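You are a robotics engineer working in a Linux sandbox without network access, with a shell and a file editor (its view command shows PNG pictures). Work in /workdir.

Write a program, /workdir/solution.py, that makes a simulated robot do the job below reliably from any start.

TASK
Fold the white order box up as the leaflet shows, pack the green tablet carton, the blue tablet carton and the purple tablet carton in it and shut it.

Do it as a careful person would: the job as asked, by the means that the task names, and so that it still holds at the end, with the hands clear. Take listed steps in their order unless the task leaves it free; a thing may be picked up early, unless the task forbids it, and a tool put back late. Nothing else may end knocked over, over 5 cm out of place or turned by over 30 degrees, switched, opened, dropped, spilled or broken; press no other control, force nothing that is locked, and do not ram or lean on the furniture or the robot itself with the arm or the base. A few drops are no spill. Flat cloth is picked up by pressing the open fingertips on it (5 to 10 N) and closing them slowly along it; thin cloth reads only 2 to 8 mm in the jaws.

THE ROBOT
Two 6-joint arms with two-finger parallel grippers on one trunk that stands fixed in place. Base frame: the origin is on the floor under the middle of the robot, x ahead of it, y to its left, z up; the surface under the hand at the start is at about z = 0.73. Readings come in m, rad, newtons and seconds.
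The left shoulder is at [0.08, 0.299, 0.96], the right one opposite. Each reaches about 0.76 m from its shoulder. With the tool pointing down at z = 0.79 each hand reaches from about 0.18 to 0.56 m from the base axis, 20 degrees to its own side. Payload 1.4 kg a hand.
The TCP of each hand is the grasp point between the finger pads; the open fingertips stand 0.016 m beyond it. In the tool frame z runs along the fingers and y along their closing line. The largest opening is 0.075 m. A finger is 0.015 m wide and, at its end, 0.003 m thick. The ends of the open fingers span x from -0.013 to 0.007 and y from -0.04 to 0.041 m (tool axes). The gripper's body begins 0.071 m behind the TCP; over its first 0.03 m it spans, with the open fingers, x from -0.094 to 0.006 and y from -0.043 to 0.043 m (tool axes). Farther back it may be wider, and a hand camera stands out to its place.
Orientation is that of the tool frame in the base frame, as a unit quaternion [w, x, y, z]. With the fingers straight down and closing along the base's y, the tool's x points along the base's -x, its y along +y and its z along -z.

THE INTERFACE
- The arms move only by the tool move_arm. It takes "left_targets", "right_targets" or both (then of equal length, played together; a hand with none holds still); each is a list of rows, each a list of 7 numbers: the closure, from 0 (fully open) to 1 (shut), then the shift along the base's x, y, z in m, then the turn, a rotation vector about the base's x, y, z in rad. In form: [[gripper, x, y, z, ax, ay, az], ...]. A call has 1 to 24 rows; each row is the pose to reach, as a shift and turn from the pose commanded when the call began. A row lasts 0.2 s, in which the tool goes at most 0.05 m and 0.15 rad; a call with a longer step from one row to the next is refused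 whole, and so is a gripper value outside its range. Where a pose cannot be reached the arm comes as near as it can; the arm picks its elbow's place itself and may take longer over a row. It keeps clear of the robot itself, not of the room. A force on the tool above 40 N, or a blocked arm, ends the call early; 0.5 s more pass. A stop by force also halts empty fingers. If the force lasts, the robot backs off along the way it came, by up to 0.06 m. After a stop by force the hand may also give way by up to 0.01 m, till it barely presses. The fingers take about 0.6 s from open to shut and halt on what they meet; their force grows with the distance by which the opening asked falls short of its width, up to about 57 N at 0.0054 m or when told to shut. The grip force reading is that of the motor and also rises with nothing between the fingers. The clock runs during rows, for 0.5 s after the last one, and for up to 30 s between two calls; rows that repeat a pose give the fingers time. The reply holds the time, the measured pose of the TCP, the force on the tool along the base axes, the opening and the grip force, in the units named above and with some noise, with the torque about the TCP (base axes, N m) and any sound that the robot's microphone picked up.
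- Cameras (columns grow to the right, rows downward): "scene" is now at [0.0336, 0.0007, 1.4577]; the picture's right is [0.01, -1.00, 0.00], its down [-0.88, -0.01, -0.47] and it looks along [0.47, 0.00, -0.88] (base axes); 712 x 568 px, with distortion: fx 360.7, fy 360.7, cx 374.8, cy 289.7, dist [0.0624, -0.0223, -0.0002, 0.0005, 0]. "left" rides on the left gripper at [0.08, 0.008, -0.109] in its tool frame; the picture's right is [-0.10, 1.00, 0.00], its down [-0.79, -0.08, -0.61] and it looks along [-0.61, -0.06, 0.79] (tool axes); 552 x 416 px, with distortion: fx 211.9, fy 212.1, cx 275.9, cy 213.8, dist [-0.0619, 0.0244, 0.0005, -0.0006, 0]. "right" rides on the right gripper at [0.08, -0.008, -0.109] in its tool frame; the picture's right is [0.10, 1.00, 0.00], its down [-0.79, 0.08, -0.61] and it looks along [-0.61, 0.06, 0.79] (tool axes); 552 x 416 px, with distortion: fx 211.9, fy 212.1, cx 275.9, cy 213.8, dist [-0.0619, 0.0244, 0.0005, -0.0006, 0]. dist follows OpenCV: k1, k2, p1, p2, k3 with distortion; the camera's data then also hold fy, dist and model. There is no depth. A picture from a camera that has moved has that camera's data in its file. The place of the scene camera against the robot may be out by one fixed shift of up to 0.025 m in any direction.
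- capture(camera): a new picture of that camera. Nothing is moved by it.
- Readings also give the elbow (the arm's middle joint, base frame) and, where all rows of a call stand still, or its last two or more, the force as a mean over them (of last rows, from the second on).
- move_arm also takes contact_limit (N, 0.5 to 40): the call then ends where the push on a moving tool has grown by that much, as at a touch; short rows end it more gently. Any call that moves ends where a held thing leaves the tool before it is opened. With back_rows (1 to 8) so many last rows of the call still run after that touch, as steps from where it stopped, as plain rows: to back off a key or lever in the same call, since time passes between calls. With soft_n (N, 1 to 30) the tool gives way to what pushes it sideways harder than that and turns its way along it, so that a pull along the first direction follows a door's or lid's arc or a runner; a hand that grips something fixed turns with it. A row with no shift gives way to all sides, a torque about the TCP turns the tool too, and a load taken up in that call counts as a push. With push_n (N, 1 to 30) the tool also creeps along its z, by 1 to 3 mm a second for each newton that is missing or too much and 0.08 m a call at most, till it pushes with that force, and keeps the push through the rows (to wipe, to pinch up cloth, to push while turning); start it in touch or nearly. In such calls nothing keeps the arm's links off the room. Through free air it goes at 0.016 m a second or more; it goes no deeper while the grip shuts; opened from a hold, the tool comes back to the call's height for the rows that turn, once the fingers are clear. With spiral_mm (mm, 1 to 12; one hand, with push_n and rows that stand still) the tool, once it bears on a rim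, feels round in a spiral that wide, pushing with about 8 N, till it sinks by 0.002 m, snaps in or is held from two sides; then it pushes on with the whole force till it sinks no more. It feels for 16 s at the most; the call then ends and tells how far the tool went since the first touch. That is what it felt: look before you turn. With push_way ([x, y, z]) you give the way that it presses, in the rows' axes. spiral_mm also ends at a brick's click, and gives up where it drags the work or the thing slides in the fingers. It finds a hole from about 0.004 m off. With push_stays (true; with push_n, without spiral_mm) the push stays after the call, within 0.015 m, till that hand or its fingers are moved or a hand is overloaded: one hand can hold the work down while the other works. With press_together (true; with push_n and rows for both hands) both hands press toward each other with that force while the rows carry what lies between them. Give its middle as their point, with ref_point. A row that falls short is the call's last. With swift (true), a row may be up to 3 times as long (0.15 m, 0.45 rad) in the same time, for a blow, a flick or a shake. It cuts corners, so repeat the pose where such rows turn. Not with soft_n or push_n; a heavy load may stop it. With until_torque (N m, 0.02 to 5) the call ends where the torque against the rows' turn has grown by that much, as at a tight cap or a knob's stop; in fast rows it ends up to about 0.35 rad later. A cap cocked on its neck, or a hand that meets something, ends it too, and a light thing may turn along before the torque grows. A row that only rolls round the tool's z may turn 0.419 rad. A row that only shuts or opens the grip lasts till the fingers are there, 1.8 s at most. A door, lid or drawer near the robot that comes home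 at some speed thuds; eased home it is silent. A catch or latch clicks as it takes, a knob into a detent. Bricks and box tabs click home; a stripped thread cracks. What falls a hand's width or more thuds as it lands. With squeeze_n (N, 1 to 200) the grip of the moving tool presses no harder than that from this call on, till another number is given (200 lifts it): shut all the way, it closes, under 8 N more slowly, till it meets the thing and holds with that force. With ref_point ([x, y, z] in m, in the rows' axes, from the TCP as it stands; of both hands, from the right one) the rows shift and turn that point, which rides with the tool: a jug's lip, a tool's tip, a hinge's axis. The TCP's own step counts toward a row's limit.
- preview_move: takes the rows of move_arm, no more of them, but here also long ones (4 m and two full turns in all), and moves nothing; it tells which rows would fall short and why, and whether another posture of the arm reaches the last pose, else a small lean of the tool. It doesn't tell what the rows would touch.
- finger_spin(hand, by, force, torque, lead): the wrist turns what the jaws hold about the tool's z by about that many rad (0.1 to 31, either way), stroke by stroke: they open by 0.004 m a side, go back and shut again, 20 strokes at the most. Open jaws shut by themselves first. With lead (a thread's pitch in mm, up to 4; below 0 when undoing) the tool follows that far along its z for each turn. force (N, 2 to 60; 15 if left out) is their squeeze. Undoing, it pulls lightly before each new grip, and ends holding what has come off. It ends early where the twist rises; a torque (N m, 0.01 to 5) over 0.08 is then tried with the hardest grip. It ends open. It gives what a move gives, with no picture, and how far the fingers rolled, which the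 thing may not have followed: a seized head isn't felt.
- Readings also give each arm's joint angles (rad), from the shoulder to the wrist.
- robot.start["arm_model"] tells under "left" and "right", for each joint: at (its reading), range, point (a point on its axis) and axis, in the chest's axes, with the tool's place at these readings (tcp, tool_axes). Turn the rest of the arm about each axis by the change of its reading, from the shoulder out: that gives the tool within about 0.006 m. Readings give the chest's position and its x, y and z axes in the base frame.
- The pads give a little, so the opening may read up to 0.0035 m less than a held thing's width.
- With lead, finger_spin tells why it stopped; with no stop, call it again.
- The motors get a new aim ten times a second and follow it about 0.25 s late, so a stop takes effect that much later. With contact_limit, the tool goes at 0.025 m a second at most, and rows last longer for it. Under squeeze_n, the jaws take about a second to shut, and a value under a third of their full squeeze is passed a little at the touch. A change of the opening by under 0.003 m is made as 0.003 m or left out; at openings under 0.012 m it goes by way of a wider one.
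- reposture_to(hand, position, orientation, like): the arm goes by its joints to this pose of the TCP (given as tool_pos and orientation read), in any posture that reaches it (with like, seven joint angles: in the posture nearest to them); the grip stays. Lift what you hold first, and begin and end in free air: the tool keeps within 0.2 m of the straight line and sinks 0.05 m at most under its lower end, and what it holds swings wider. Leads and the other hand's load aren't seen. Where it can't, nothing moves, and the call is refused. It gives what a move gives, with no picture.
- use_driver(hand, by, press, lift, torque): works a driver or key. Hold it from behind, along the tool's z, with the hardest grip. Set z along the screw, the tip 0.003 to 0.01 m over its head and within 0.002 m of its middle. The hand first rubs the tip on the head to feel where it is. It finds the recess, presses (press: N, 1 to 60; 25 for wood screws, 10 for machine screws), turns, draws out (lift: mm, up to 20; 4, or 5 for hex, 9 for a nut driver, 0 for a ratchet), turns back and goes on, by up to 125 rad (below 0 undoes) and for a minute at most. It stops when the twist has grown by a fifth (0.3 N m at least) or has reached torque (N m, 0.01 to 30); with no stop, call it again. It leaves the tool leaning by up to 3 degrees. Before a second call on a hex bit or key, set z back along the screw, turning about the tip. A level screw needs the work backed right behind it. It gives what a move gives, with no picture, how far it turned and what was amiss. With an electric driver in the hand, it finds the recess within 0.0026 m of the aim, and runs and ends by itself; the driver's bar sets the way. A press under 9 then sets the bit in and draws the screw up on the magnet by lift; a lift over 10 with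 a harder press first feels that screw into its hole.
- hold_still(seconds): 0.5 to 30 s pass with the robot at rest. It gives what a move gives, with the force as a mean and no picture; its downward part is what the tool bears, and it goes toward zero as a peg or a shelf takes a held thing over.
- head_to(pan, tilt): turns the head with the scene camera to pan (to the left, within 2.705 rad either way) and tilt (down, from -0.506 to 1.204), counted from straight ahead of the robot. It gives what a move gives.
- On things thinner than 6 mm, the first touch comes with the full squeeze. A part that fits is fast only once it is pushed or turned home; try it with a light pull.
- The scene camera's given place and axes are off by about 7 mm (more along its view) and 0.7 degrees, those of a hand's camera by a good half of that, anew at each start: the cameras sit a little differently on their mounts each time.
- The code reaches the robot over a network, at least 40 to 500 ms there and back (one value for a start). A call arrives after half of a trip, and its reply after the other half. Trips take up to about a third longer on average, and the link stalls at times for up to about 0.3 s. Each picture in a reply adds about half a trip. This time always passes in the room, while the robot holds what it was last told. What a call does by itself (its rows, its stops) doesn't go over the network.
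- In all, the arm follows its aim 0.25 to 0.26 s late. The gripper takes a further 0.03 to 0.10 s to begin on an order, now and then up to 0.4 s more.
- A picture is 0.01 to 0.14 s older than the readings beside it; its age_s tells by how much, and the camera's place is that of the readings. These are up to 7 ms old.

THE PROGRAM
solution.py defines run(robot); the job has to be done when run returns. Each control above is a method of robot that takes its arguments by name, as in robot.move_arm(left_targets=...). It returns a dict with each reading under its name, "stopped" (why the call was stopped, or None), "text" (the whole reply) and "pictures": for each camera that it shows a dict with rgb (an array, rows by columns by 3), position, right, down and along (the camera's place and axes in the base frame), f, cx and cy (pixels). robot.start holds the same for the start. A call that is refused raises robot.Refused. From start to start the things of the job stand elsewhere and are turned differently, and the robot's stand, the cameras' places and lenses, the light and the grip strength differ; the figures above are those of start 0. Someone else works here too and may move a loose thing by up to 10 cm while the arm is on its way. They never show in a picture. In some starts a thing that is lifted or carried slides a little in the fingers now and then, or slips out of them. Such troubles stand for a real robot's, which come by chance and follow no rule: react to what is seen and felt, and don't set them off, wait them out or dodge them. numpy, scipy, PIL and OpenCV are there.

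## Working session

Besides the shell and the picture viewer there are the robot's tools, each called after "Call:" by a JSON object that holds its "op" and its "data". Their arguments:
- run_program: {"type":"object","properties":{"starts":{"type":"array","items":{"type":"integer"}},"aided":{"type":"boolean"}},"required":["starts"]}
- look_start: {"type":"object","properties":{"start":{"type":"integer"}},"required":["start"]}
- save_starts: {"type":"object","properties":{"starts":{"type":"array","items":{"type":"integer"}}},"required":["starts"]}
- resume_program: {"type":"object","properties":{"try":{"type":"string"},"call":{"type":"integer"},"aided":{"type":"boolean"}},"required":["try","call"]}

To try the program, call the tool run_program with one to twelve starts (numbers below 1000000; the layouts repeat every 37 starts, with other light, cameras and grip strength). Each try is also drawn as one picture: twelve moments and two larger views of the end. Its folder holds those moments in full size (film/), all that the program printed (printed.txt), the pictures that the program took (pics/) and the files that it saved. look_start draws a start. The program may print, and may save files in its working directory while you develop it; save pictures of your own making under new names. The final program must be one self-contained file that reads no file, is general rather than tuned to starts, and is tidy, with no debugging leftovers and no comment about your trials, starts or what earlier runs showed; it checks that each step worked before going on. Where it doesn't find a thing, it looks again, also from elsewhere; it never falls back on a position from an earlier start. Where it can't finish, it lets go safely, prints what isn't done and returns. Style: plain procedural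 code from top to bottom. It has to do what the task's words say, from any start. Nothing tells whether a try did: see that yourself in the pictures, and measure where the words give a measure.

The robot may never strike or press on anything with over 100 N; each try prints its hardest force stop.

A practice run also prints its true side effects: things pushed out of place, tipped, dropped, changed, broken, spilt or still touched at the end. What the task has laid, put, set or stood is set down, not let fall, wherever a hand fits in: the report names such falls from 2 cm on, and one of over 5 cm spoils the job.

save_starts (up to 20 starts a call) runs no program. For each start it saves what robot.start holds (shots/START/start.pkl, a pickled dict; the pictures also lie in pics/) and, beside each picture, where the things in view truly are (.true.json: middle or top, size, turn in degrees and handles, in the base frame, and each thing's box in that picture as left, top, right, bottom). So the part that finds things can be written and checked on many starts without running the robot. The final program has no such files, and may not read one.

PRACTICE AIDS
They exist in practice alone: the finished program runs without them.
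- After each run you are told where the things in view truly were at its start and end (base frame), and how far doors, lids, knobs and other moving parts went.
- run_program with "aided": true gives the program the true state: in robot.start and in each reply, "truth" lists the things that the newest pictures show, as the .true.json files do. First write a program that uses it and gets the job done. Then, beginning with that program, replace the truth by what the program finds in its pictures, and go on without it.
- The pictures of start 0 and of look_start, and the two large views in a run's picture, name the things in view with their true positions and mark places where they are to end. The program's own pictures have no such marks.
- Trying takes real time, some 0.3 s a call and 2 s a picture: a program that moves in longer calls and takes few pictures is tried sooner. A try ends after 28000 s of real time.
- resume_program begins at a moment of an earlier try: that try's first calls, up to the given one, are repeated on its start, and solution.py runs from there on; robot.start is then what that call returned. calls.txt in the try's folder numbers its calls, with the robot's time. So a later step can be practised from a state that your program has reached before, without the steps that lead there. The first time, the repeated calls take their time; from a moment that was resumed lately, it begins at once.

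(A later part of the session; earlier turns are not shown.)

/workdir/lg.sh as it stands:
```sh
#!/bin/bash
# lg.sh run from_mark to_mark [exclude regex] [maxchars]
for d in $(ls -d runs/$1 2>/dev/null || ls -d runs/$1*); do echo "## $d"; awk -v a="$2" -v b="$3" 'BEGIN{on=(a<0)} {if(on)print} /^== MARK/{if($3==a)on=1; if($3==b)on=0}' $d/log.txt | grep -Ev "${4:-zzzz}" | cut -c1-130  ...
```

```bash
cd /workdir && ./lg.sh 084_start149 2 5 zzzz 9000
```

```text
## runs/084_start149
way (right, 1, -1) [0.22]|L 204 r q81 [2 -1 0] Rfe0/-11 Lfe0/-11 Rbe0/-11 Lbe0/-11|swept Lbe=163 Ls=57|L 219 r q78 [2 1 0] Rfe0/-11 Lfe0/-10 Rbe0/-11 Lbe86/84|plan Rbe=-11 38 [0.32 -0.08 9.11] legs 1|leg right right -1 [0.32 -0.08 9.11]|L 222 r q82 [2 -2 1] Rfe0/-11 Lfe0/-10 Rbe0/-11|grip 2.2|L 230 r q78 [3 -4 1] Rfe0/-11 Lfe0/-10 Rbe0/-11|way (right, 1, 1) [0.25]|L 233 r q81 [3 -4 1] Rfe0/-11 Lfe0/-10 Rbe0/-11|swept Rbe=172 Rs=59|L 249 r q84 [3 -3 1] Rfe0/-9 Lfe0/-10 Rbe90/89|way (right, -1, 1) [0.19]|L 253 r q82 [2 -1 0] Rfe0/-9 Lfe0/-10|swept Rfe=172 Rs=49|L 269 r q86 [2 -1 0] Rfe93/92 Lfe0/-10|plan Lfe=-10 19 [0.35 0.09 22.44] legs 1|leg left left -1 [0.35 0.09 22.44]|L 274 l q83 [0 -2 0] Lfe0/-10|!! 275 come_down ["left hand out of reach, approached as far as the arm can: row 2 (row 2: the arm would meet the robots body|grip 2.2|L 282 l q86 [1 -4 -0] Lfe0/-10|way (left, -1, -1) [0.25]|L 285 l q82 [1 -2 -0] Lfe0/-10|swept Lfe=172 Ls=61|L 301 l q90 [3 -2 0] Lfe89/89|== MARK 3 call 301 t 544 [0.34 0.09 21.23] Rs70 Ls70 Rfe92 Lfe89 Rbe89 Lbe83|way (left, right, 1) [0.29]|L 304 l q85 [2 1 0]|grip 2.2|L 312 l q88 [0 3 1]|plan wt=1 18 [0.36 -0.02 36.55] legs 1|leg left left -1 [0.36 -0.02 36.55]|L 315 l q86 [-2 1 1]|grip 2.2|L 324 l q84 [-6 0 0]|way (right, wall top, -1) [0.27]|L 330 r q82 [-4 0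 1]|stroke 0 -28 1 wt=41 lead 23 -11|L 341 r q84 [-2 -1 0] wt20/19|stroke 20 -29 1 wt=73 lead 46 -14|L 354 r q82 [-1 -1 0] wt38/36|stroke 38 -35 1 wt=99 lead 72 -13|closed wt=98 35 36|L 368 r q80 [-2 0 1] wt56/53|== MARK 4 call 368 t 654 [0.36 0 36.32] Rs87 Ls87 Rfe91 Lfe88 Rbe88 Lbe82 wt53 iw3|plan front 21 [0.38 0.1 171.32] legs 1|leg left left -1 [0.38 0.1 171.32]|L 374 l q83 [-2 1 1]|grip 2.2|L 385 l q79 [-1 3 1]|way (right, 1) [0.25]|L 391 r q81 [-2 2 1]|L 396 l q80 [0 4 1]|grip 2.2|0 [-3 -12] 27/52/1 S87/87 E91/88|1 [-1 -1] 41/53/1 S87/87 E91/88|2 [0 0] 57/50/0 S87/87 E91/88|L 406 l q72 [-2 3 1] fw20/25 wt57/49|0 [3 -5] 23/51/2 S86/87 E91/88|1 [-5 9] 26/53/2 S86/87 E91/88|2 [2 2] 34/53/2 S86/87 E91/88|3 [4 12] 32/52/2 S86/87 E91/88|4 [2 -0] 44/52/2 S86/87 E91/88|5 [1 2] 46/49/2 S86/87 E91/88|6 [2 5] 47/53/3 S86/87 E91/88|7 [3 7] 49/53/3 S86/87 E91/88|8 [8 3] 45/53/3 S86/87 E91/88|9 [14 14] 25/52/3 S86/87 E91/88|L 445 l q81 [-1 13 1] fw23/28 iw21/3|0 [3 -4] 28/53/3 S86/87 E91/88|1 [-2 -0] 37/64/3 S86/87 E91/88|2 [-2 0] 41/80/6 S86/87 E91/88|3 [0 -1] 49/73/5 S86/87 E91/88|4 [2 0] 52/72/5 S86/87 E91/88|5 [2 2] 54/75/5 S86/87 E91/88|6 [-1 8] 48/101/9 S86/87 E91/88|7 [-1 4] 54/104/10 S88/89 E112/111|8 [-1 1] 56/99/16 S88/89 E121/120|9 [-1 -4] 57/73/48 S89/89 E114/110|pinched 37 64/32/92 S92/91 E110/101|squeezed 37.1 22 74/4/115 S92/88 E111/89|L 486 l q78 [-3 13 1] fw36/39 wt56/18 iw38/64|0 [1 -3] 39/18/64 S87/87 E92/89|1 [-1 -2] 39/18/64 S87/87 E92/89|2 [-2 2] 39/26/64 S87/87 E92/89|3 [-1 -0] 52/26/64 S87/87 E92/89|4 [2 1] 55/26/64 S87/87 E92/89|5 [2 -2] 64/26/64 S87/87 E92/89|6 [1 1] 65/30/66 S87/87 E92/89|7 [3 5] 53/27/64 S87/87 E92/89|8 [6 5] 48/19/86 S87/87 E92/89|9 [11 7] 35/26/95 S87/87 E92/89|L 518 l q71 [-1 10 0] fw46/39 wt54/16 iw8/64|way (right, 1) [0.25]|L 523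 r q74 [-2 7 0] wt54/16 iw10/64|L 528 l q78 [-3 7 0] fw36/39 wt54/16 iw10/64|0 [-1 1] 39/16/64 S87/87 E92/89|1 [-3 -2] 39/19/64 S87/87 E92/89|2 [-1 1] 39/27/64 S87/87 E92/89|3 [1 1] 53/27/64 S87/87 E92/89|4 [1 1] 64/27/64 S87/87 E92/89|5 [1 -0] 74/27/64 S87/87 E92/89|6 [1 1] 73/27/64 S87/87 E92/89|7 [2 9] 56/27/64 S87/87 E92/89|8 [8 12] 47/9/100 S87/87 E92/89|9 [9 8] 44/18/96 S87/87 E92/89|!! 558 tuck_front 8 (right hand): FORCE|plan front 24 [0.37 0.1 170.26] legs 0|way (right, 1) [0.25]|L 564 r q81 [-3 7 1] fw52/39 wt56/24 iw35/63|L 569 l q83 [-4 7 1] fw36/39 wt56/24 iw36/63|0 [-1 0] 39/24/63 S87/87 E92/88|1 [0 -1] 39/24/63 S87/87 E92/88|2 [-2 1] 41/27/64 S87/87 E92/88|3 [2 -2] 56/27/64 S87/87 E92/88|4 [2 1] 65/27/64 S87/87 E92/88|5 [2 0] 74/27/64 S87/87 E92/88|6 [0 4] 75/29/66 S87/87 E92/88|7 [4 8] 57/34/74 S87/87 E91/88|8 [2 6] 58/32/84 S87/87 E91/88|9 [3 3] 56/21/101 S88/88 E91/88|pinched 36 62/4/118 S90/90 E94/94|squeezed 35.2 20 78/1/120 S92/92 E101/102|L 608 l q81 [-4 7 1] fw39/43 wt56/21 iw39/69|0 [0 -0] 43/21/69 S87/87 E92/89|1 [-1 1] 43/21/69 S87/87 E92/89|2 [-1 0] 43/24/69 S87/87 E92/89|3 [0 -1] 58/24/69 S87/87 E92/89|4 [2 1] 63/24/69 S87/87 E92/89|5 [2 0] 72/24/69 S87/87 E92/89|6 [1 6] 71/30/71 S87/87 E92/89|7 [3 9] 56/29/74 S87/87 E92/89|8 [4 6] 56/21/91 S87/87 E92/89|9 [6 4] 51/15/105 S87/87 E92/89|pinched 37 55/10/111 S88/88 E96/93|squeezed 36.8 15 75/7/113 S92/87 E111/89|L 645 l q84 [-4 7 1] fw39/43 wt56/21 iw39/69|0 [-1 -0] 43/21/69 S87/87 E92/89|1 [-1 -2] 43/21/69 S87/87 E92/89|2 [0 -1] 43/24/69 S87/87 E92/89|3 [2 -2] 57/24/69 S87/87 E92/89|4 [1 1] 66/24/69 S87/87 E92/89|5 [1 -0] 76/24/69 S87/87 E92/89|6 [1 5] 71/29/71 S87/87 E92/89|7 [4 8] 56/32/76 S87/87 E92/89|8 [4 5] 58/26/88 S87/87 E92/89|9 [4 3] 55/20/104 S90/90 E93/90|pinched 35 63/0/121 S92/92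 E119/118|squeezed 35.5 26 75/-4/120 S87/92 E92/127|L 677 l q82 [-5 9 1] fw39/44 wt56/17 iw37/70|0 [2 -6] 44/17/70 S87/87 E92/89|1 [-3 1] 44/17/70 S87/87 E92/89|2 [-1 1] 44/23/70 S87/87 E92/89|3 [1 2] 53/23/70 S87/87 E92/89|4 [3 1] 62/23/70 S87/87 E92/89|5 [1 1] 74/23/70 S87/87 E92/89|6 [2 1] 71/25/70 S87/87 E92/89|7 [4 5] 58/23/69 S87/87 E92/89|8 [8 5] 51/20/87 S87/87 E92/89|9 [14 8] 38/25/99 S87/87 E92/89|L 708 l q78 [-2 7 1] wt55/13 iw20/70|plan front 36 [0.38 0.09 169.52] legs 0|way (right, 1) [0.26]|L 713 r q75 [-2 6 1] wt54/13 iw19/70|L 718 l q80 [-3 5 1] fw38/44 wt55/13 iw19/70|0 [3 -3] 44/13/70 S87/87 E92/89|1 [-3 1] 44/16/70 S87/87 E92/89|2 [-2 0] 44/25/70 S87/87 E92/89|3 [1 0] 57/24/70 S87/87 E92/89|4 [1 3] 68/24/70 S87/87 E92/89|5 [1 1] 77/24/70 S87/87 E92/89|6 [1 1] 78/24/70 S87/87 E92/89|7 [3 9] 57/27/74 S87/87 E92/89|8 [4 8] 56/21/90 S87/87 E92/89|plan front 39 [0.37 -0.01 349.7 ] legs 1|leg left left -1 [0.37 -0.01 -10.3 ]|L 754 l q75 [-4 3 0] wt55/12 iw22/70|grip 2.2|L 764 l q79 [-4 3 0] wt55/13 iw21/70|plan front 18 [0.38 -0.01 -9.75] legs 0|way (left, -1) [0.19]|L 767 l q74 [-2 4 0] wt55/13 iw22/70|L 773 r q74 [-4 5 0] fw41/44 wt55/13 iw22/70|0 [-1 -1] 44/13/70 S87/87 E92/89|1 [-2 -1] 44/13/70 S87/87 E92/89|2 [0 0] 40/23/71 S87/87 E92/89|3 [1 -2] 52/23/70 S87/87 E92/89|4 [1 -1] 63/23/70 S87/87 E92/89|5 [0 -2] 77/23/70 S87/87 E92/89|6 [3 7] 53/30/77 S87/87 E92/89|7 [6 7] 51/25/70 S87/87 E92/89|8 [6 4] 52/18/83 S87/87 E92/89|9 [11 11] 36/25/101 S87/88 E92/89|L 803 r q73 [-4 2 0] fw45/44 wt56/16 iw37/70|0 [0 1] 44/16/70 S87/87 E92/89|1 [-1 -1] 44/16/70 S87/87 E92/89|2 [-1 -1] 41/22/70 S87/87 E92/89|3 [-1 -1] 53/22/70 S87/87 E92/89|4 [1 1] 58/22/70 S87/87 E92/89|5 [1 -1] 68/22/70 S87/87 E92/89|6 [4 7] 49/28/75 S87/87 E92/89|7 [6 7] 48/25/70 S87/87 E92/89|8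 [6 4] 51/17/82 S87/87 E92/89|9 [13 12] 31/31/97 S87/87 E92/89|L 836 r q75 [-4 1 1] fw46/44 wt56/13 iw36/70|0 [0 -1] 44/14/70 S87/87 E92/88|1 [-1 -2] 44/14/70 S87/87 E92/88|2 [1 -2] 40/20/70 S87/87 E92/88|3 [1 -0] 49/21/70 S87/87 E92/88|4 [0 0] 60/21/70 S87/87 E92/88|5 [1 -0] 66/21/70 S87/87 E92/88|6 [4 8] 48/26/72 S87/87 E92/88|7 [4 7] 50/25/70 S87/87 E92/88|8 [6 4] 49/22/79 S87/87 E92/88|!! 860 follow 1 (right hand): FORCE|plan front 29 [0.38 0 -9.44] legs 0|way (left, -1) [0.19]|L 867 l q75 [-2 4 0] fw51/34 wt55/25 iw23/70|L 873 r q77 [-3 5 1] fw33/34 wt55/25 iw23/70|0 [0 -3] 34/25/70 S87/87 E92/88|1 [-1 -1] 34/25/70 S87/87 E92/88|2 [-2 -1] 40/25/70 S87/87 E92/88|3 [0 -0] 50/25/70 S87/87 E92/88|4 [1 0] 63/25/70 S87/87 E92/88|5 [0 -2] 76/25/70 S87/87 E92/88|6 [5 9] 45/25/70 S87/87 E92/88|7 [4 6] 53/25/70 S87/87 E92/88|8 [8 7] 50/7/99 S87/87 E92/88|!! 898 follow 1 (right hand): FORCE|plan front 46 [0.38 0 -9.41] legs 0|way (left, -1) [0.18]|L 905 l q76 [-1 5 0] fw52/39 wt56/24 iw35/70|L 911 r q79 [-3 6 1] fw38/39 wt56/24 iw39/70|0 [0 1] 39/24/70 S87/87 E92/88|1 [-2 -1] 39/24/70 S87/87 E92/88|2 [0 -1] 42/24/70 S87/87 E92/88|3 [-1 -2] 58/24/70 S87/87 E92/88|4 [0 1] 68/24/70 S87/87 E92/88|5 [1 1] 76/24/70 S87/87 E92/88|6 [4 9] 48/25/70 S87/87 E92/88|7 [6 7] 52/25/70 S87/87 E92/88|8 [6 6] 52/17/88 S87/87 E92/88|9 [9 12] 41/22/103 S87/88 E92/89|L 942 r q73 [-4 4 0] fw43/44 wt56/18 iw36/70|0 [0 2] 44/18/70 S87/87 E92/89|1 [-1 -1] 44/18/70 S87/87 E92/89|2 [-1 0] 41/23/70 S87/87 E92/89|3 [0 -2] 54/23/70 S87/87 E92/89|4 [0 -1] 65/23/70 S87/87 E92/89|5 [1 -1] 74/23/70 S87/87 E92/89|6 [4 9] 49/27/73 S87/87 E92/89|7 [6 8] 50/25/70 S87/87 E92/89|8 [6 7] 50/22/80 S87/87 E92/89|9 [12 12] 36/25/99 S87/87 E92/89|L 970 r q76 [-5 3 0] fw44/44 wt56/16 iw36/70|0 [-1 -0] 44/16/70 S87/87 E92/89|1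 [0 -1] 44/16/70 S87/87 E92/88|2 [-1 -1] 42/21/70 S87/87 E92/88|3 [0 -1] 51/21/70 S87/87 E92/88|4 [0 -0] 63/21/70 S87/87 E92/88|5 [1 -1] 71/21/70 S87/87 E92/88|6 [4 9] 45/25/70 S87/87 E92/88|7 [5 7] 50/25/70 S87/87 E92/88|8 [6 5] 50/22/81 S87/87 E92/88|9 [11 12] 35/27/101 S87/88 E92/89|L 999 r q75 [-4 2 0] fw44/44 wt56/16 iw35/70|0 [0 1] 44/16/70 S87/87 E92/88|1 [0 1] 44/16/70 S87/87 E92/88|2 [0 -1] 42/19/70 S87/87 E92/88|3 [1 -0] 48/19/70 S87/87 E92/88|4 [1 1] 57/18/70 S87/
```

```bash
cd /workdir && cat tq.py; python3 tq.py 084_start149 385 490 | cut -c1-200 | head -110
```

```text
# tq.py RUN a b: per call joints asked / reached
from vt import *
L=pickle.load(open(f'runs/{sys.argv[1]}/log.pkl','rb')); a,b=int(sys.argv[2]),int(sys.argv[3])
for e in L:
    if not a<=e.get('call',-1)<=b: continue
    if e['what']=='look': print('  look',e['view0']['camera'],round(e['q'],2),e['post'][:3].round(3),'true',np.round(e['truth']['box']['centre'],3),e['truth']['box']['yaw'],e['truth']['box'].get('tilt'))
    if e['what']!='move_arm': continue
    S.reply=e; h=[k[:-8] for k in e['args'] if 'targets' in k][0]
    print(e['call'],round(e['t']),h[0],'n%d'%len(e['args'][h+'_targets']),np.round(e[h+'_tool_pos'],3),'w%d'%opening(h),'F',np.round(e[h+'_contact_force']).astype(int),'q',read_joints(h).round(2),np.round(e[h+'_joint angles'],2) if len(sys.argv)>4 else '',(e['stopped'] or '')[:30],'OOR' if 'out of reach' in e['text'] else '', 'bw',e['tr']['back wall'],np.round(e['box']['centre'],3),round(e['box']['yaw']))
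  look left 0.79 [  0.374   0.101 170.99 ] true [0.375 0.098 0.731] 170.0 0
386 696 l n24 [0.239 0.502 0.991] w74 F [0 2 1] q [ 0.9   0.04  1.73  1.26 -0.02 -0.44]    bw 0 [0.375 0.098 0.731] 170
387 698 l n4 [0.133 0.505 1.005] w74 F [1 1 1] q [ 1.24 -0.16  1.86  1.3  -0.   -0.05]    bw 0 [0.375 0.098 0.731] 170
388 703 r n24 [ 0.431 -0.138  0.896] w74 F [-2  0  0] q [ 0.21  0.37  1.8   0.62 -0.32  0.71]    bw 0 [0.375 0.098 0.731] 170
389 706 r n9 [0.346 0.049 0.793] w74 F [0 0 0] q [ 0.66  0.69  1.85  0.18 -0.41  0.93]    bw 0 [0.375 0.098 0.731] 170
  look right 0.81 [  0.373   0.1   171.051] true [0.375 0.098 0.731] 170.0 0
392 709 r n4 [0.354 0.06  0.752] w0 F [-2 -2  1] q [ 0.68  0.83  1.8   0.08 -0.4   0.94]    bw 0 [0.375 0.098 0.731] 170
393 710 r n6 [0.359 0.064 0.742] w0 F [-1 -2 17] q [ 0.68  0.86  1.78  0.05 -0.37  0.94]    bw 0 [0.375 0.098 0.731] 170
394 715 l n21 [0.371 0.216 0.823] w74 F [0 0 1] q [-0.09  0.51  1.87  0.76  0.37  0.07]    bw 0 [0.375 0.098 0.731] 170
  look left 0.8 [  0.375   0.102 171.057] true [0.375 0.098 0.731] 170.0 0
397 718 l n3 [0.369 0.202 0.775] w45 F [ 1  1 -1] q [-0.12  0.63  1.92  0.59  0.36 -0.  ]    bw 0 [0.375 0.098 0.731] 170
398 720 l n1 [0.374 0.204 0.773] w10 F [-2  1  0] q [-0.12  0.63  1.92  0.57  0.36 -0.  ]    bw 0 [0.375 0.098 0.731] 170
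400 723 l n2 [0.377 0.195 0.796] w2 F [-2  2 -5] q [-0.22  0.56  1.88  0.65  0.17 -0.08]    bw 2 [0.377 0.099 0.733] 169
401 724 l n3 [0.374 0.179 0.8  ] w2 F [-5  4 -2] q [-0.37  0.58  1.81  0.73 -0.06 -0.22]    bw 1 [0.377 0.099 0.732] 169
402 725 l n2 [0.37  0.162 0.804] w2 F [-4  6 -1] q [-0.49  0.65  1.71  0.85 -0.24 -0.35]    bw 1 [0.377 0.099 0.731] 169
403 728 l n9 [0.395 0.191 0.857] w74 F [ 0 -1  0] q [-0.27  0.45  1.76  0.82  0.07 -0.14]    bw 1 [0.376 0.101 0.731] 170
404 732 l n16 [0.386 0.234 0.827] w74 F [-1  0  1] q [0.19 0.86 1.61 1.1  0.98 0.53]    bw 1 [0.376 0.101 0.731] 170
  look left 0.72 [  0.374   0.104 171.11 ] true [0.376 0.101 0.731] 170.0 0
407 736 l n4 [0.38  0.234 0.782] w49 F [-2 -1  2] q [0.19 0.98 1.61 1.02 0.98 0.56]    bw 1 [0.376 0.101 0.731] 170
408 736 l n1 [0.394 0.238 0.785] w49 F [-1 -1  1] q [0.19 0.98 1.56 1.04 0.97 0.58]    bw 1 [0.376 0.101 0.731] 170
409 737 l n1 [0.365 0.233 0.779] w49 F [1 0 1] q [0.19 0.98 1.64 1.04 0.96 0.58]    bw 0 [0.376 0.102 0.731] 171
410 738 l n1 [0.394 0.239 0.785] w49 F [0 0 1] q [0.19 0.98 1.55 1.04 0.96 0.58]    bw 0 [0.376 0.102 0.731] 171
411 740 l n4 [0.37  0.201 0.792] w49 F [ 2  2 -1] q [0.1  0.89 1.72 0.89 1.   0.38]    bw 0 [0.376 0.102 0.731] 171
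412 741 l n1 [0.388 0.204 0.778] w49 F [-1 -1  1] q [0.1  0.95 1.65 0.87 1.   0.42]    bw 0 [0.376 0.102 0.731] 171
413 741 l n1 [0.358 0.201 0.77 ] w49 F [ 1  1 -1] q [0.1  0.95 1.74 0.87 0.99 0.43]    bw 0 [0.376 0.102 0.731] 171
414 742 l n2 [0.371 0.182 0.785] w50 F [ 1  2 -4] q [0.05 0.9  1.75 0.8  1.01 0.31]    bw 0 [0.376 0.102 0.731] 171
415 743 l n1 [0.384 0.186 0.781] w49 F [-3  0 -1] q [0.06 0.92 1.69 0.82 1.   0.34]    bw 0 [0.376 0.102 0.731] 171
416 744 l n1 [0.385 0.185 0.778] w49 F [1 1 0] q [0.05 0.92 1.7  0.79 1.01 0.35]    bw 0 [0.376 0.102 0.731] 171
417 745 l n2 [0.364 0.172 0.782] w50 F [ 1  4 -6] q [0.02 0.86 1.83 0.69 1.01 0.26]    bw 2 [0.376 0.102 0.733] 171
418 746 l n1 [0.37  0.173 0.778] w50 F [-4  3 -3] q [0.02 0.89 1.78 0.72 1.01 0.28]    bw 1 [0.378 0.1   0.732] 170
419 747 l n1 [0.372 0.176 0.776] w49 F [ 0  1 -1] q [0.03 0.89 1.77 0.72 0.99 0.28]  stopped in row 1 (left hand):   bw 1 [0.378 0.1   0.732] 170
420 749 r n3 [0.362 0.064 0.742] w0 F [ 2  3 12] q [ 0.68  0.86  1.78  0.03 -0.37  0.93]    bw 1 [0.378 0.1   0.732] 170
421 750 l n2 [0.378 0.176 0.771] w49 F [-2  0 -1] q [0.03 0.96 1.69 0.79 1.03 0.37]    bw 0 [0.378 0.1   0.731] 170
422 751 l n1 [0.369 0.171 0.778] w50 F [ 4  4 -5] q [0.02 0.91 1.76 0.74 1.03 0.33]    bw 2 [0.375 0.099 0.733] 171
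423 752 l n1 [0.369 0.17  0.779] w50 F [ 3  4 -5] q [0.02 0.9  1.77 0.74 1.03 0.3 ]    bw 2 [0.375 0.099 0.733] 171
424 753 l n1 [0.371 0.169 0.785] w50 F [-2  3 -1] q [0.01 0.9  1.74 0.79 1.02 0.29]    bw 4 [0.375 0.098 0.735] 171
425 754 l n1 [0.368 0.167 0.784] w50 F [3 7 0] q [0.01 0.88 1.78 0.73 1.02 0.27]    bw 4 [0.375 0.098 0.735] 171
426 754 l n1 [0.372 0.164 0.788] w50 F [-3  5 -6] q [-0.    0.87  1.76  0.75  1.01  0.26]    bw 5 [0.376 0.096 0.736] 170
427 755 l n1 [0.369 0.164 0.784] w50 F [ 5  4 -4] q [-0.    0.87  1.79  0.71  1.01  0.25]    bw 3 [0.375 0.095 0.734] 170
428 757 l n3 [0.368 0.16  0.775] w46 F [ 0  0 -1] q [-0.07  0.78  1.86  0.58  0.82  0.09]  stopped in row 3 (left hand):   bw 2 [0.374 0.093 0.733] 171
429 759 r n3 [0.357 0.059 0.742] w0 F [ 0 -2 14] q [ 0.68  0.85  1.78  0.08 -0.37  0.91]    bw 1 [0.374 0.093 0.731] 171
430 760 l n2 [0.375 0.16  0.782] w47 F [-1  3 -4] q [-0.07  0.77  1.83  0.62  0.81  0.09]    bw 0 [0.374 0.093 0.732] 171
431 761 l n1 [0.371 0.16  0.779] w46 F [ 4  4 -2] q [-0.07  0.76  1.87  0.57  0.81  0.09]    bw 0 [0.374 0.093 0.731] 171
432 762 l n1 [0.37  0.16  0.779] w47 F [ 4  4 -2] q [-0.07  0.75  1.88  0.55  0.81  0.08]    bw 0 [0.374 0.093 0.731] 171
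433 763 l n3 [0.37  0.156 0.775] w43 F [ 4  1 -2] q [-0.16  0.68  1.91  0.52  0.59 -0.03]    bw 0 [0.374 0.093 0.731] 171
434 764 l n1 [0.37  0.156 0.775] w43 F [ 5  2 -3] q [-0.16  0.68  1.91  0.52  0.59 -0.04]    bw 0 [0.374 0.093 0.731] 171
435 764 l n1 [0.368 0.156 0.774] w43 F [ 3  1 -2] q [-0.16  0.68  1.92  0.51  0.59 -0.04]    bw 0 [0.374 0.093 0.731] 171
436 766 l n2 [0.37  0.158 0.769] w40 F [-2  2 -2] q [-0.19  0.68  1.91  0.52  0.49 -0.07]    bw 0 [0.374 0.093 0.731] 171
437 766 l n1 [0.363 0.161 0.764] w40 F [ 2  1 -2] q [-0.19  0.67  1.94  0.49  0.48 -0.07]    bw 0 [0.374 0.093 0.731] 171
438 767 l n1 [0.371 0.159 0.772] w40 F [-2  2 -1] q [-0.19  0.67  1.9   0.53  0.48 -0.07]    bw 0 [0.374 0.093 0.731] 171
439 769 l n1 [0.361 0.166 0.759] w37 F [2 2 0] q [-0.19  0.67  1.96  0.48  0.45 -0.07]    bw 0 [0.374 0.093 0.731] 171
440 770 l n1 [0.377 0.164 0.766] w37 F [-3  3  0] q [-0.19  0.69  1.88  0.52  0.44 -0.07]    bw 0 [0.374 0.093 0.731] 170
441 771 l n1 [0.366 0.167 0.755] w37 F [2 1 1] q [-0.19  0.69  1.94  0.47  0.43 -0.07]    bw 0 [0.374 0.092 0.731] 170
442 773 l n8 [0.382 0.146 0.838] w74 F [ 0  1 -1] q [-0.19  0.53  1.83  0.68  0.55 -0.09]    bw 0 [0.374 0.091 0.731] 170
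443 776 l n10 [0.37  0.241 0.812] w74 F [0 0 1] q [0.2  0.95 1.56 1.22 0.95 0.64]    bw 0 [0.374 0.091 0.731] 170
  look left 0.81 [  0.373   0.104 171.037] true [0.374 0.091 0.731] 170.0 0
446 780 l n4 [0.393 0.243 0.775] w49 F [-2  0  0] q [0.19 1.05 1.47 1.12 0.95 0.63]    bw 0 [0.374 0.091 0.731] 170
447 781 l n1 [0.386 0.242 0.772] w49 F [ 1  1 -2] q [0.19 1.05 1.5  1.11 0.95 0.63]    bw 0 [0.374 0.091 0.731] 170
448 782 l n1 [0.376 0.236 0.783] w49 F [2 2 0] q [0.19 1.   1.57 1.1  0.96 0.59]    bw 0 [0.374 0.091 0.731] 170
449 782 l n1 [0.39  0.238 0.785] w49 F [-1 -1  1] q [0.19 1.01 1.52 1.1  0.96 0.58]    bw 0 [0.374 0.091 0.731] 170
450 784 l n4 [0.368 0.2   0.782] w49 F [ 2  3 -1] q [0.1  0.95 1.68 0.94 1.01 0.45]    bw 0 [0.374 0.091 0.731] 170
451 785 l n1 [0.383 0.201 0.783] w49 F [-2  0  2] q [0.1  0.95 1.64 0.92 1.01 0.46]    bw 0 [0.374 0.091 0.731] 170
452 786 l n1 [0.37  0.201 0.78 ] w49 F [0 1 1] q [0.1  0.96 1.67 0.93 1.01 0.45]    bw 0 [0.374 0.091 0.731] 170
453 787 l n2 [0.365 0.182 0.783] w49 F [ 0  3 -1] q [0.05 0.93 1.72 0.87 1.02 0.37]    bw 0 [0.374 0.091 0.731] 170
454 788 l n1 [0.38  0.182 0.785] w49 F [-3  1  2] q [0.05 0.94 1.67 0.87 1.03 0.38]    bw 0 [0.374 0.091 0.731] 170
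455 789 l n1 [0.371 0.181 0.781] w49 F [1 1 2] q [0.05 0.94 1.71 0.85 1.03 0.36]    bw 0 [0.374 0.091 0.731] 170
456 790 l n1 [0.364 0.172 0.786] w50 F [1 3 1] q [0.03 0.91 1.75 0.82 1.04 0.32]    bw 0 [0.374 0.091 0.731] 170
457 790 l n1 [0.365 0.172 0.786] w50 F [-4  2  0] q [0.03 0.92 1.72 0.85 1.04 0.35]    bw 0 [0.375 0.091 0.731] 170
458 792 l n1 [0.366 0.173 0.786] w50 F [1 1 0] q [0.03 0.92 1.72 0.85 1.03 0.33]  stopped in row 1 (left hand):   bw 0 [0.375 0.091 0.731] 170
459 793 r n3 [0.358 0.058 0.742] w0 F [ 0 -2 16] q [ 0.67  0.85  1.78  0.08 -0.37  0.92]    bw 0 [0.375 0.091 0.731] 170
460 794 l n2 [0.368 0.172 0.785] w50 F [-6  4  3] q [0.03 0.94 1.7  0.87 1.03 0.33]    bw 0 [0.375 0.091 0.731] 170
461 795 l n1 [0.368 0.17  0.786] w50 F [1 8 1] q [0.02 0.93 1.71 0.84 1.03 0.3 ]    bw 0 [0.375 0.091 0.731] 170
462 796 l n1 [0.368 0.169 0.786] w50 F [-5  7  3] q [0.01 0.92 1.71 0.84 1.02 0.29]    bw 0 [0.375 0.091 0.731] 170
463 797 l n1 [0.368 0.168 0.786] w50 F [-5  8  4] q [0.01 0.92 1.71 0.84 1.02 0.28]    bw 0 [0.375 0.091 0.731] 170
464 798 l n1 [0.368 0.166 0.787] w51 F [-3 13  4] q [0.   0.92 1.71 0.83 1.02 0.27]    bw 0 [0.375 0.091 0.731] 170
465 798 l n1 [0.367 0.165 0.784] w51 F [-2 12  6] q [0.   0.92 1.73 0.8  1.02 0.25]    bw 0 [0.375 0.091 0.731] 170
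466 799 l n1 [0.368 0.164 0.784] w51 F [-7 12  5] q [-0.    0.92  1.72  0.81  1.01  0.25]    bw 0 [0.375 0.091 0.731] 170
467 801 l n3 [0.369 0.157 0.774] w45 F [ 0  1 -1] q [-0.07  0.81  1.82  0.62  0.82  0.08]  stopped in row 3 (left hand):   bw 0 [0.376 0.09  0.731] 170
468 802 r n3 [0.359 0.057 0.743] w0 F [ 1 -4 19] q [ 0.67  0.85  1.78  0.08 -0.38  0.92]    bw 0 [0.376 0.09  0.731] 170
469 804 l n2 [0.37  0.156 0.775] w45 F [-6  6  0] q [-0.08  0.81  1.81  0.63  0.83  0.09]    bw 0 [0.376 0.09  0.731] 170
470 804 l n1 [0.37  0.156 0.776] w45 F [-3  6 -2] q [-0.08  0.81  1.81  0.63  0.83  0.09]    bw 0 [0.376 0.09  0.731] 170
471 805 l n1 [0.37  0.155 0.776] w45 F [-2  5 -4] q [-0.08  0.81  1.81  0.63  0.83  0.09]    bw 0 [0.376 0.09  0.731] 170
472 807 l n3 [0.369 0.15  0.776] w44 F [2 1 1] q [-0.16  0.72  1.86  0.57  0.64 -0.02]    bw 0 [0.376 0.09  0.731] 170
473 808 l n1 [0.369 0.15  0.777] w44 F [-3  1  0] q [-0.16  0.72  1.86  0.58  0.63 -0.02]    bw 1 [0.376 0.09  0.732] 170
474 808 l n1 [0.369 0.15  0.778] w44 F [-1  0  0] q [-0.16  0.72  1.85  0.59  0.62 -0.02]    bw 1 [0.376 0.09  0.732] 170
475 809 l n2 [0.369 0.15  0.776] w43 F [3 0 0] q [-0.18  0.69  1.89  0.53  0.58 -0.05]    bw 1 [0.376 0.09  0.732] 170
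476 811 l n1 [0.369 0.15  0.773] w43 F [ 2  0 12] q [-0.18  0.69  1.89  0.53  0.57 -0.05]    bw 1 [0.376 0.09  0.731] 170
477 812 l n1 [0.369 0.15  0.773] w41 F [-2  0  7] q [-0.19  0.69  1.89  0.53  0.55 -0.06]    bw 1 [0.376 0.09  0.731] 170
478 813 l n1 [0.369 0.15  0.773] w41 F [-1  1  7] q [-0.19  0.69  1.89  0.53  0.55 -0.06]    bw 1 [0.376 0.09  0.731] 170
479 815 l n6 [0.369 0.146 0.776] w37 F [-1  3  1] q [-0.24  0.65  1.9   0.53  0.45 -0.12]    bw 1 [0.376 0.09  0.732] 170
480 817 l n6 [0.367 0.138 0.776] w37 F [-1  6 12] q [-0.4   0.65  1.81  0.64  0.11 -0.27]    bw 3 [0.376 0.09  0.734] 170
481 818 l n3 [0.368 0.139 0.774] w37 F [3 0 8] q [-0.39  0.65  1.84  0.61  0.11 -0.26]    bw 2 [0.376 0.09  0.732] 170
483 822 l n6 [0.377 0.156 0.815] w74 F [ 0  0 -1] q [-0.4   0.57  1.77  0.77 -0.01 -0.25]    bw 1 [0.376 0.09  0.731] 170
484 826 l n16 [0.381 0.234 0.821] w74 F [ 0 -1  1] q [0.18 0.9  1.56 1.18 0.95 0.6 ]    bw 1 [0.376 0.091 0.731] 170
  look left 0.78 [  0.373   0.104 170.816] true [0.376 0.091 0.731] 170.0 0
487 830 l n4 [0.386 0.237 0.78 ] w49 F [-3 -2  0] q [0.18 1.03 1.5  1.13 0.96 0.61]    bw 1 [0.376 0.091 0.731] 170
488 830 l n1 [0.39  0.239 0.778] w49 F [0 0 0] q [0.19 1.03 1.5  1.11 0.96 0.61]    bw 1 [0.376 0.091 0.731] 170
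489 831 l n1 [0.378 0.235 0.779] w49 F [ 2  0 -1] q [0.18 1.02 1.55 1.1  0.96 0.59]    bw 1 [0.376 0.091 0.731] 170
490 832 l n1 [0.388 0.237 0.784] w49 F [-2 -1  0] q [0.19 1.01 1.52 1.11 0.97 0.6 ]    bw 1 [0.376 0.091 0.731] 170
```

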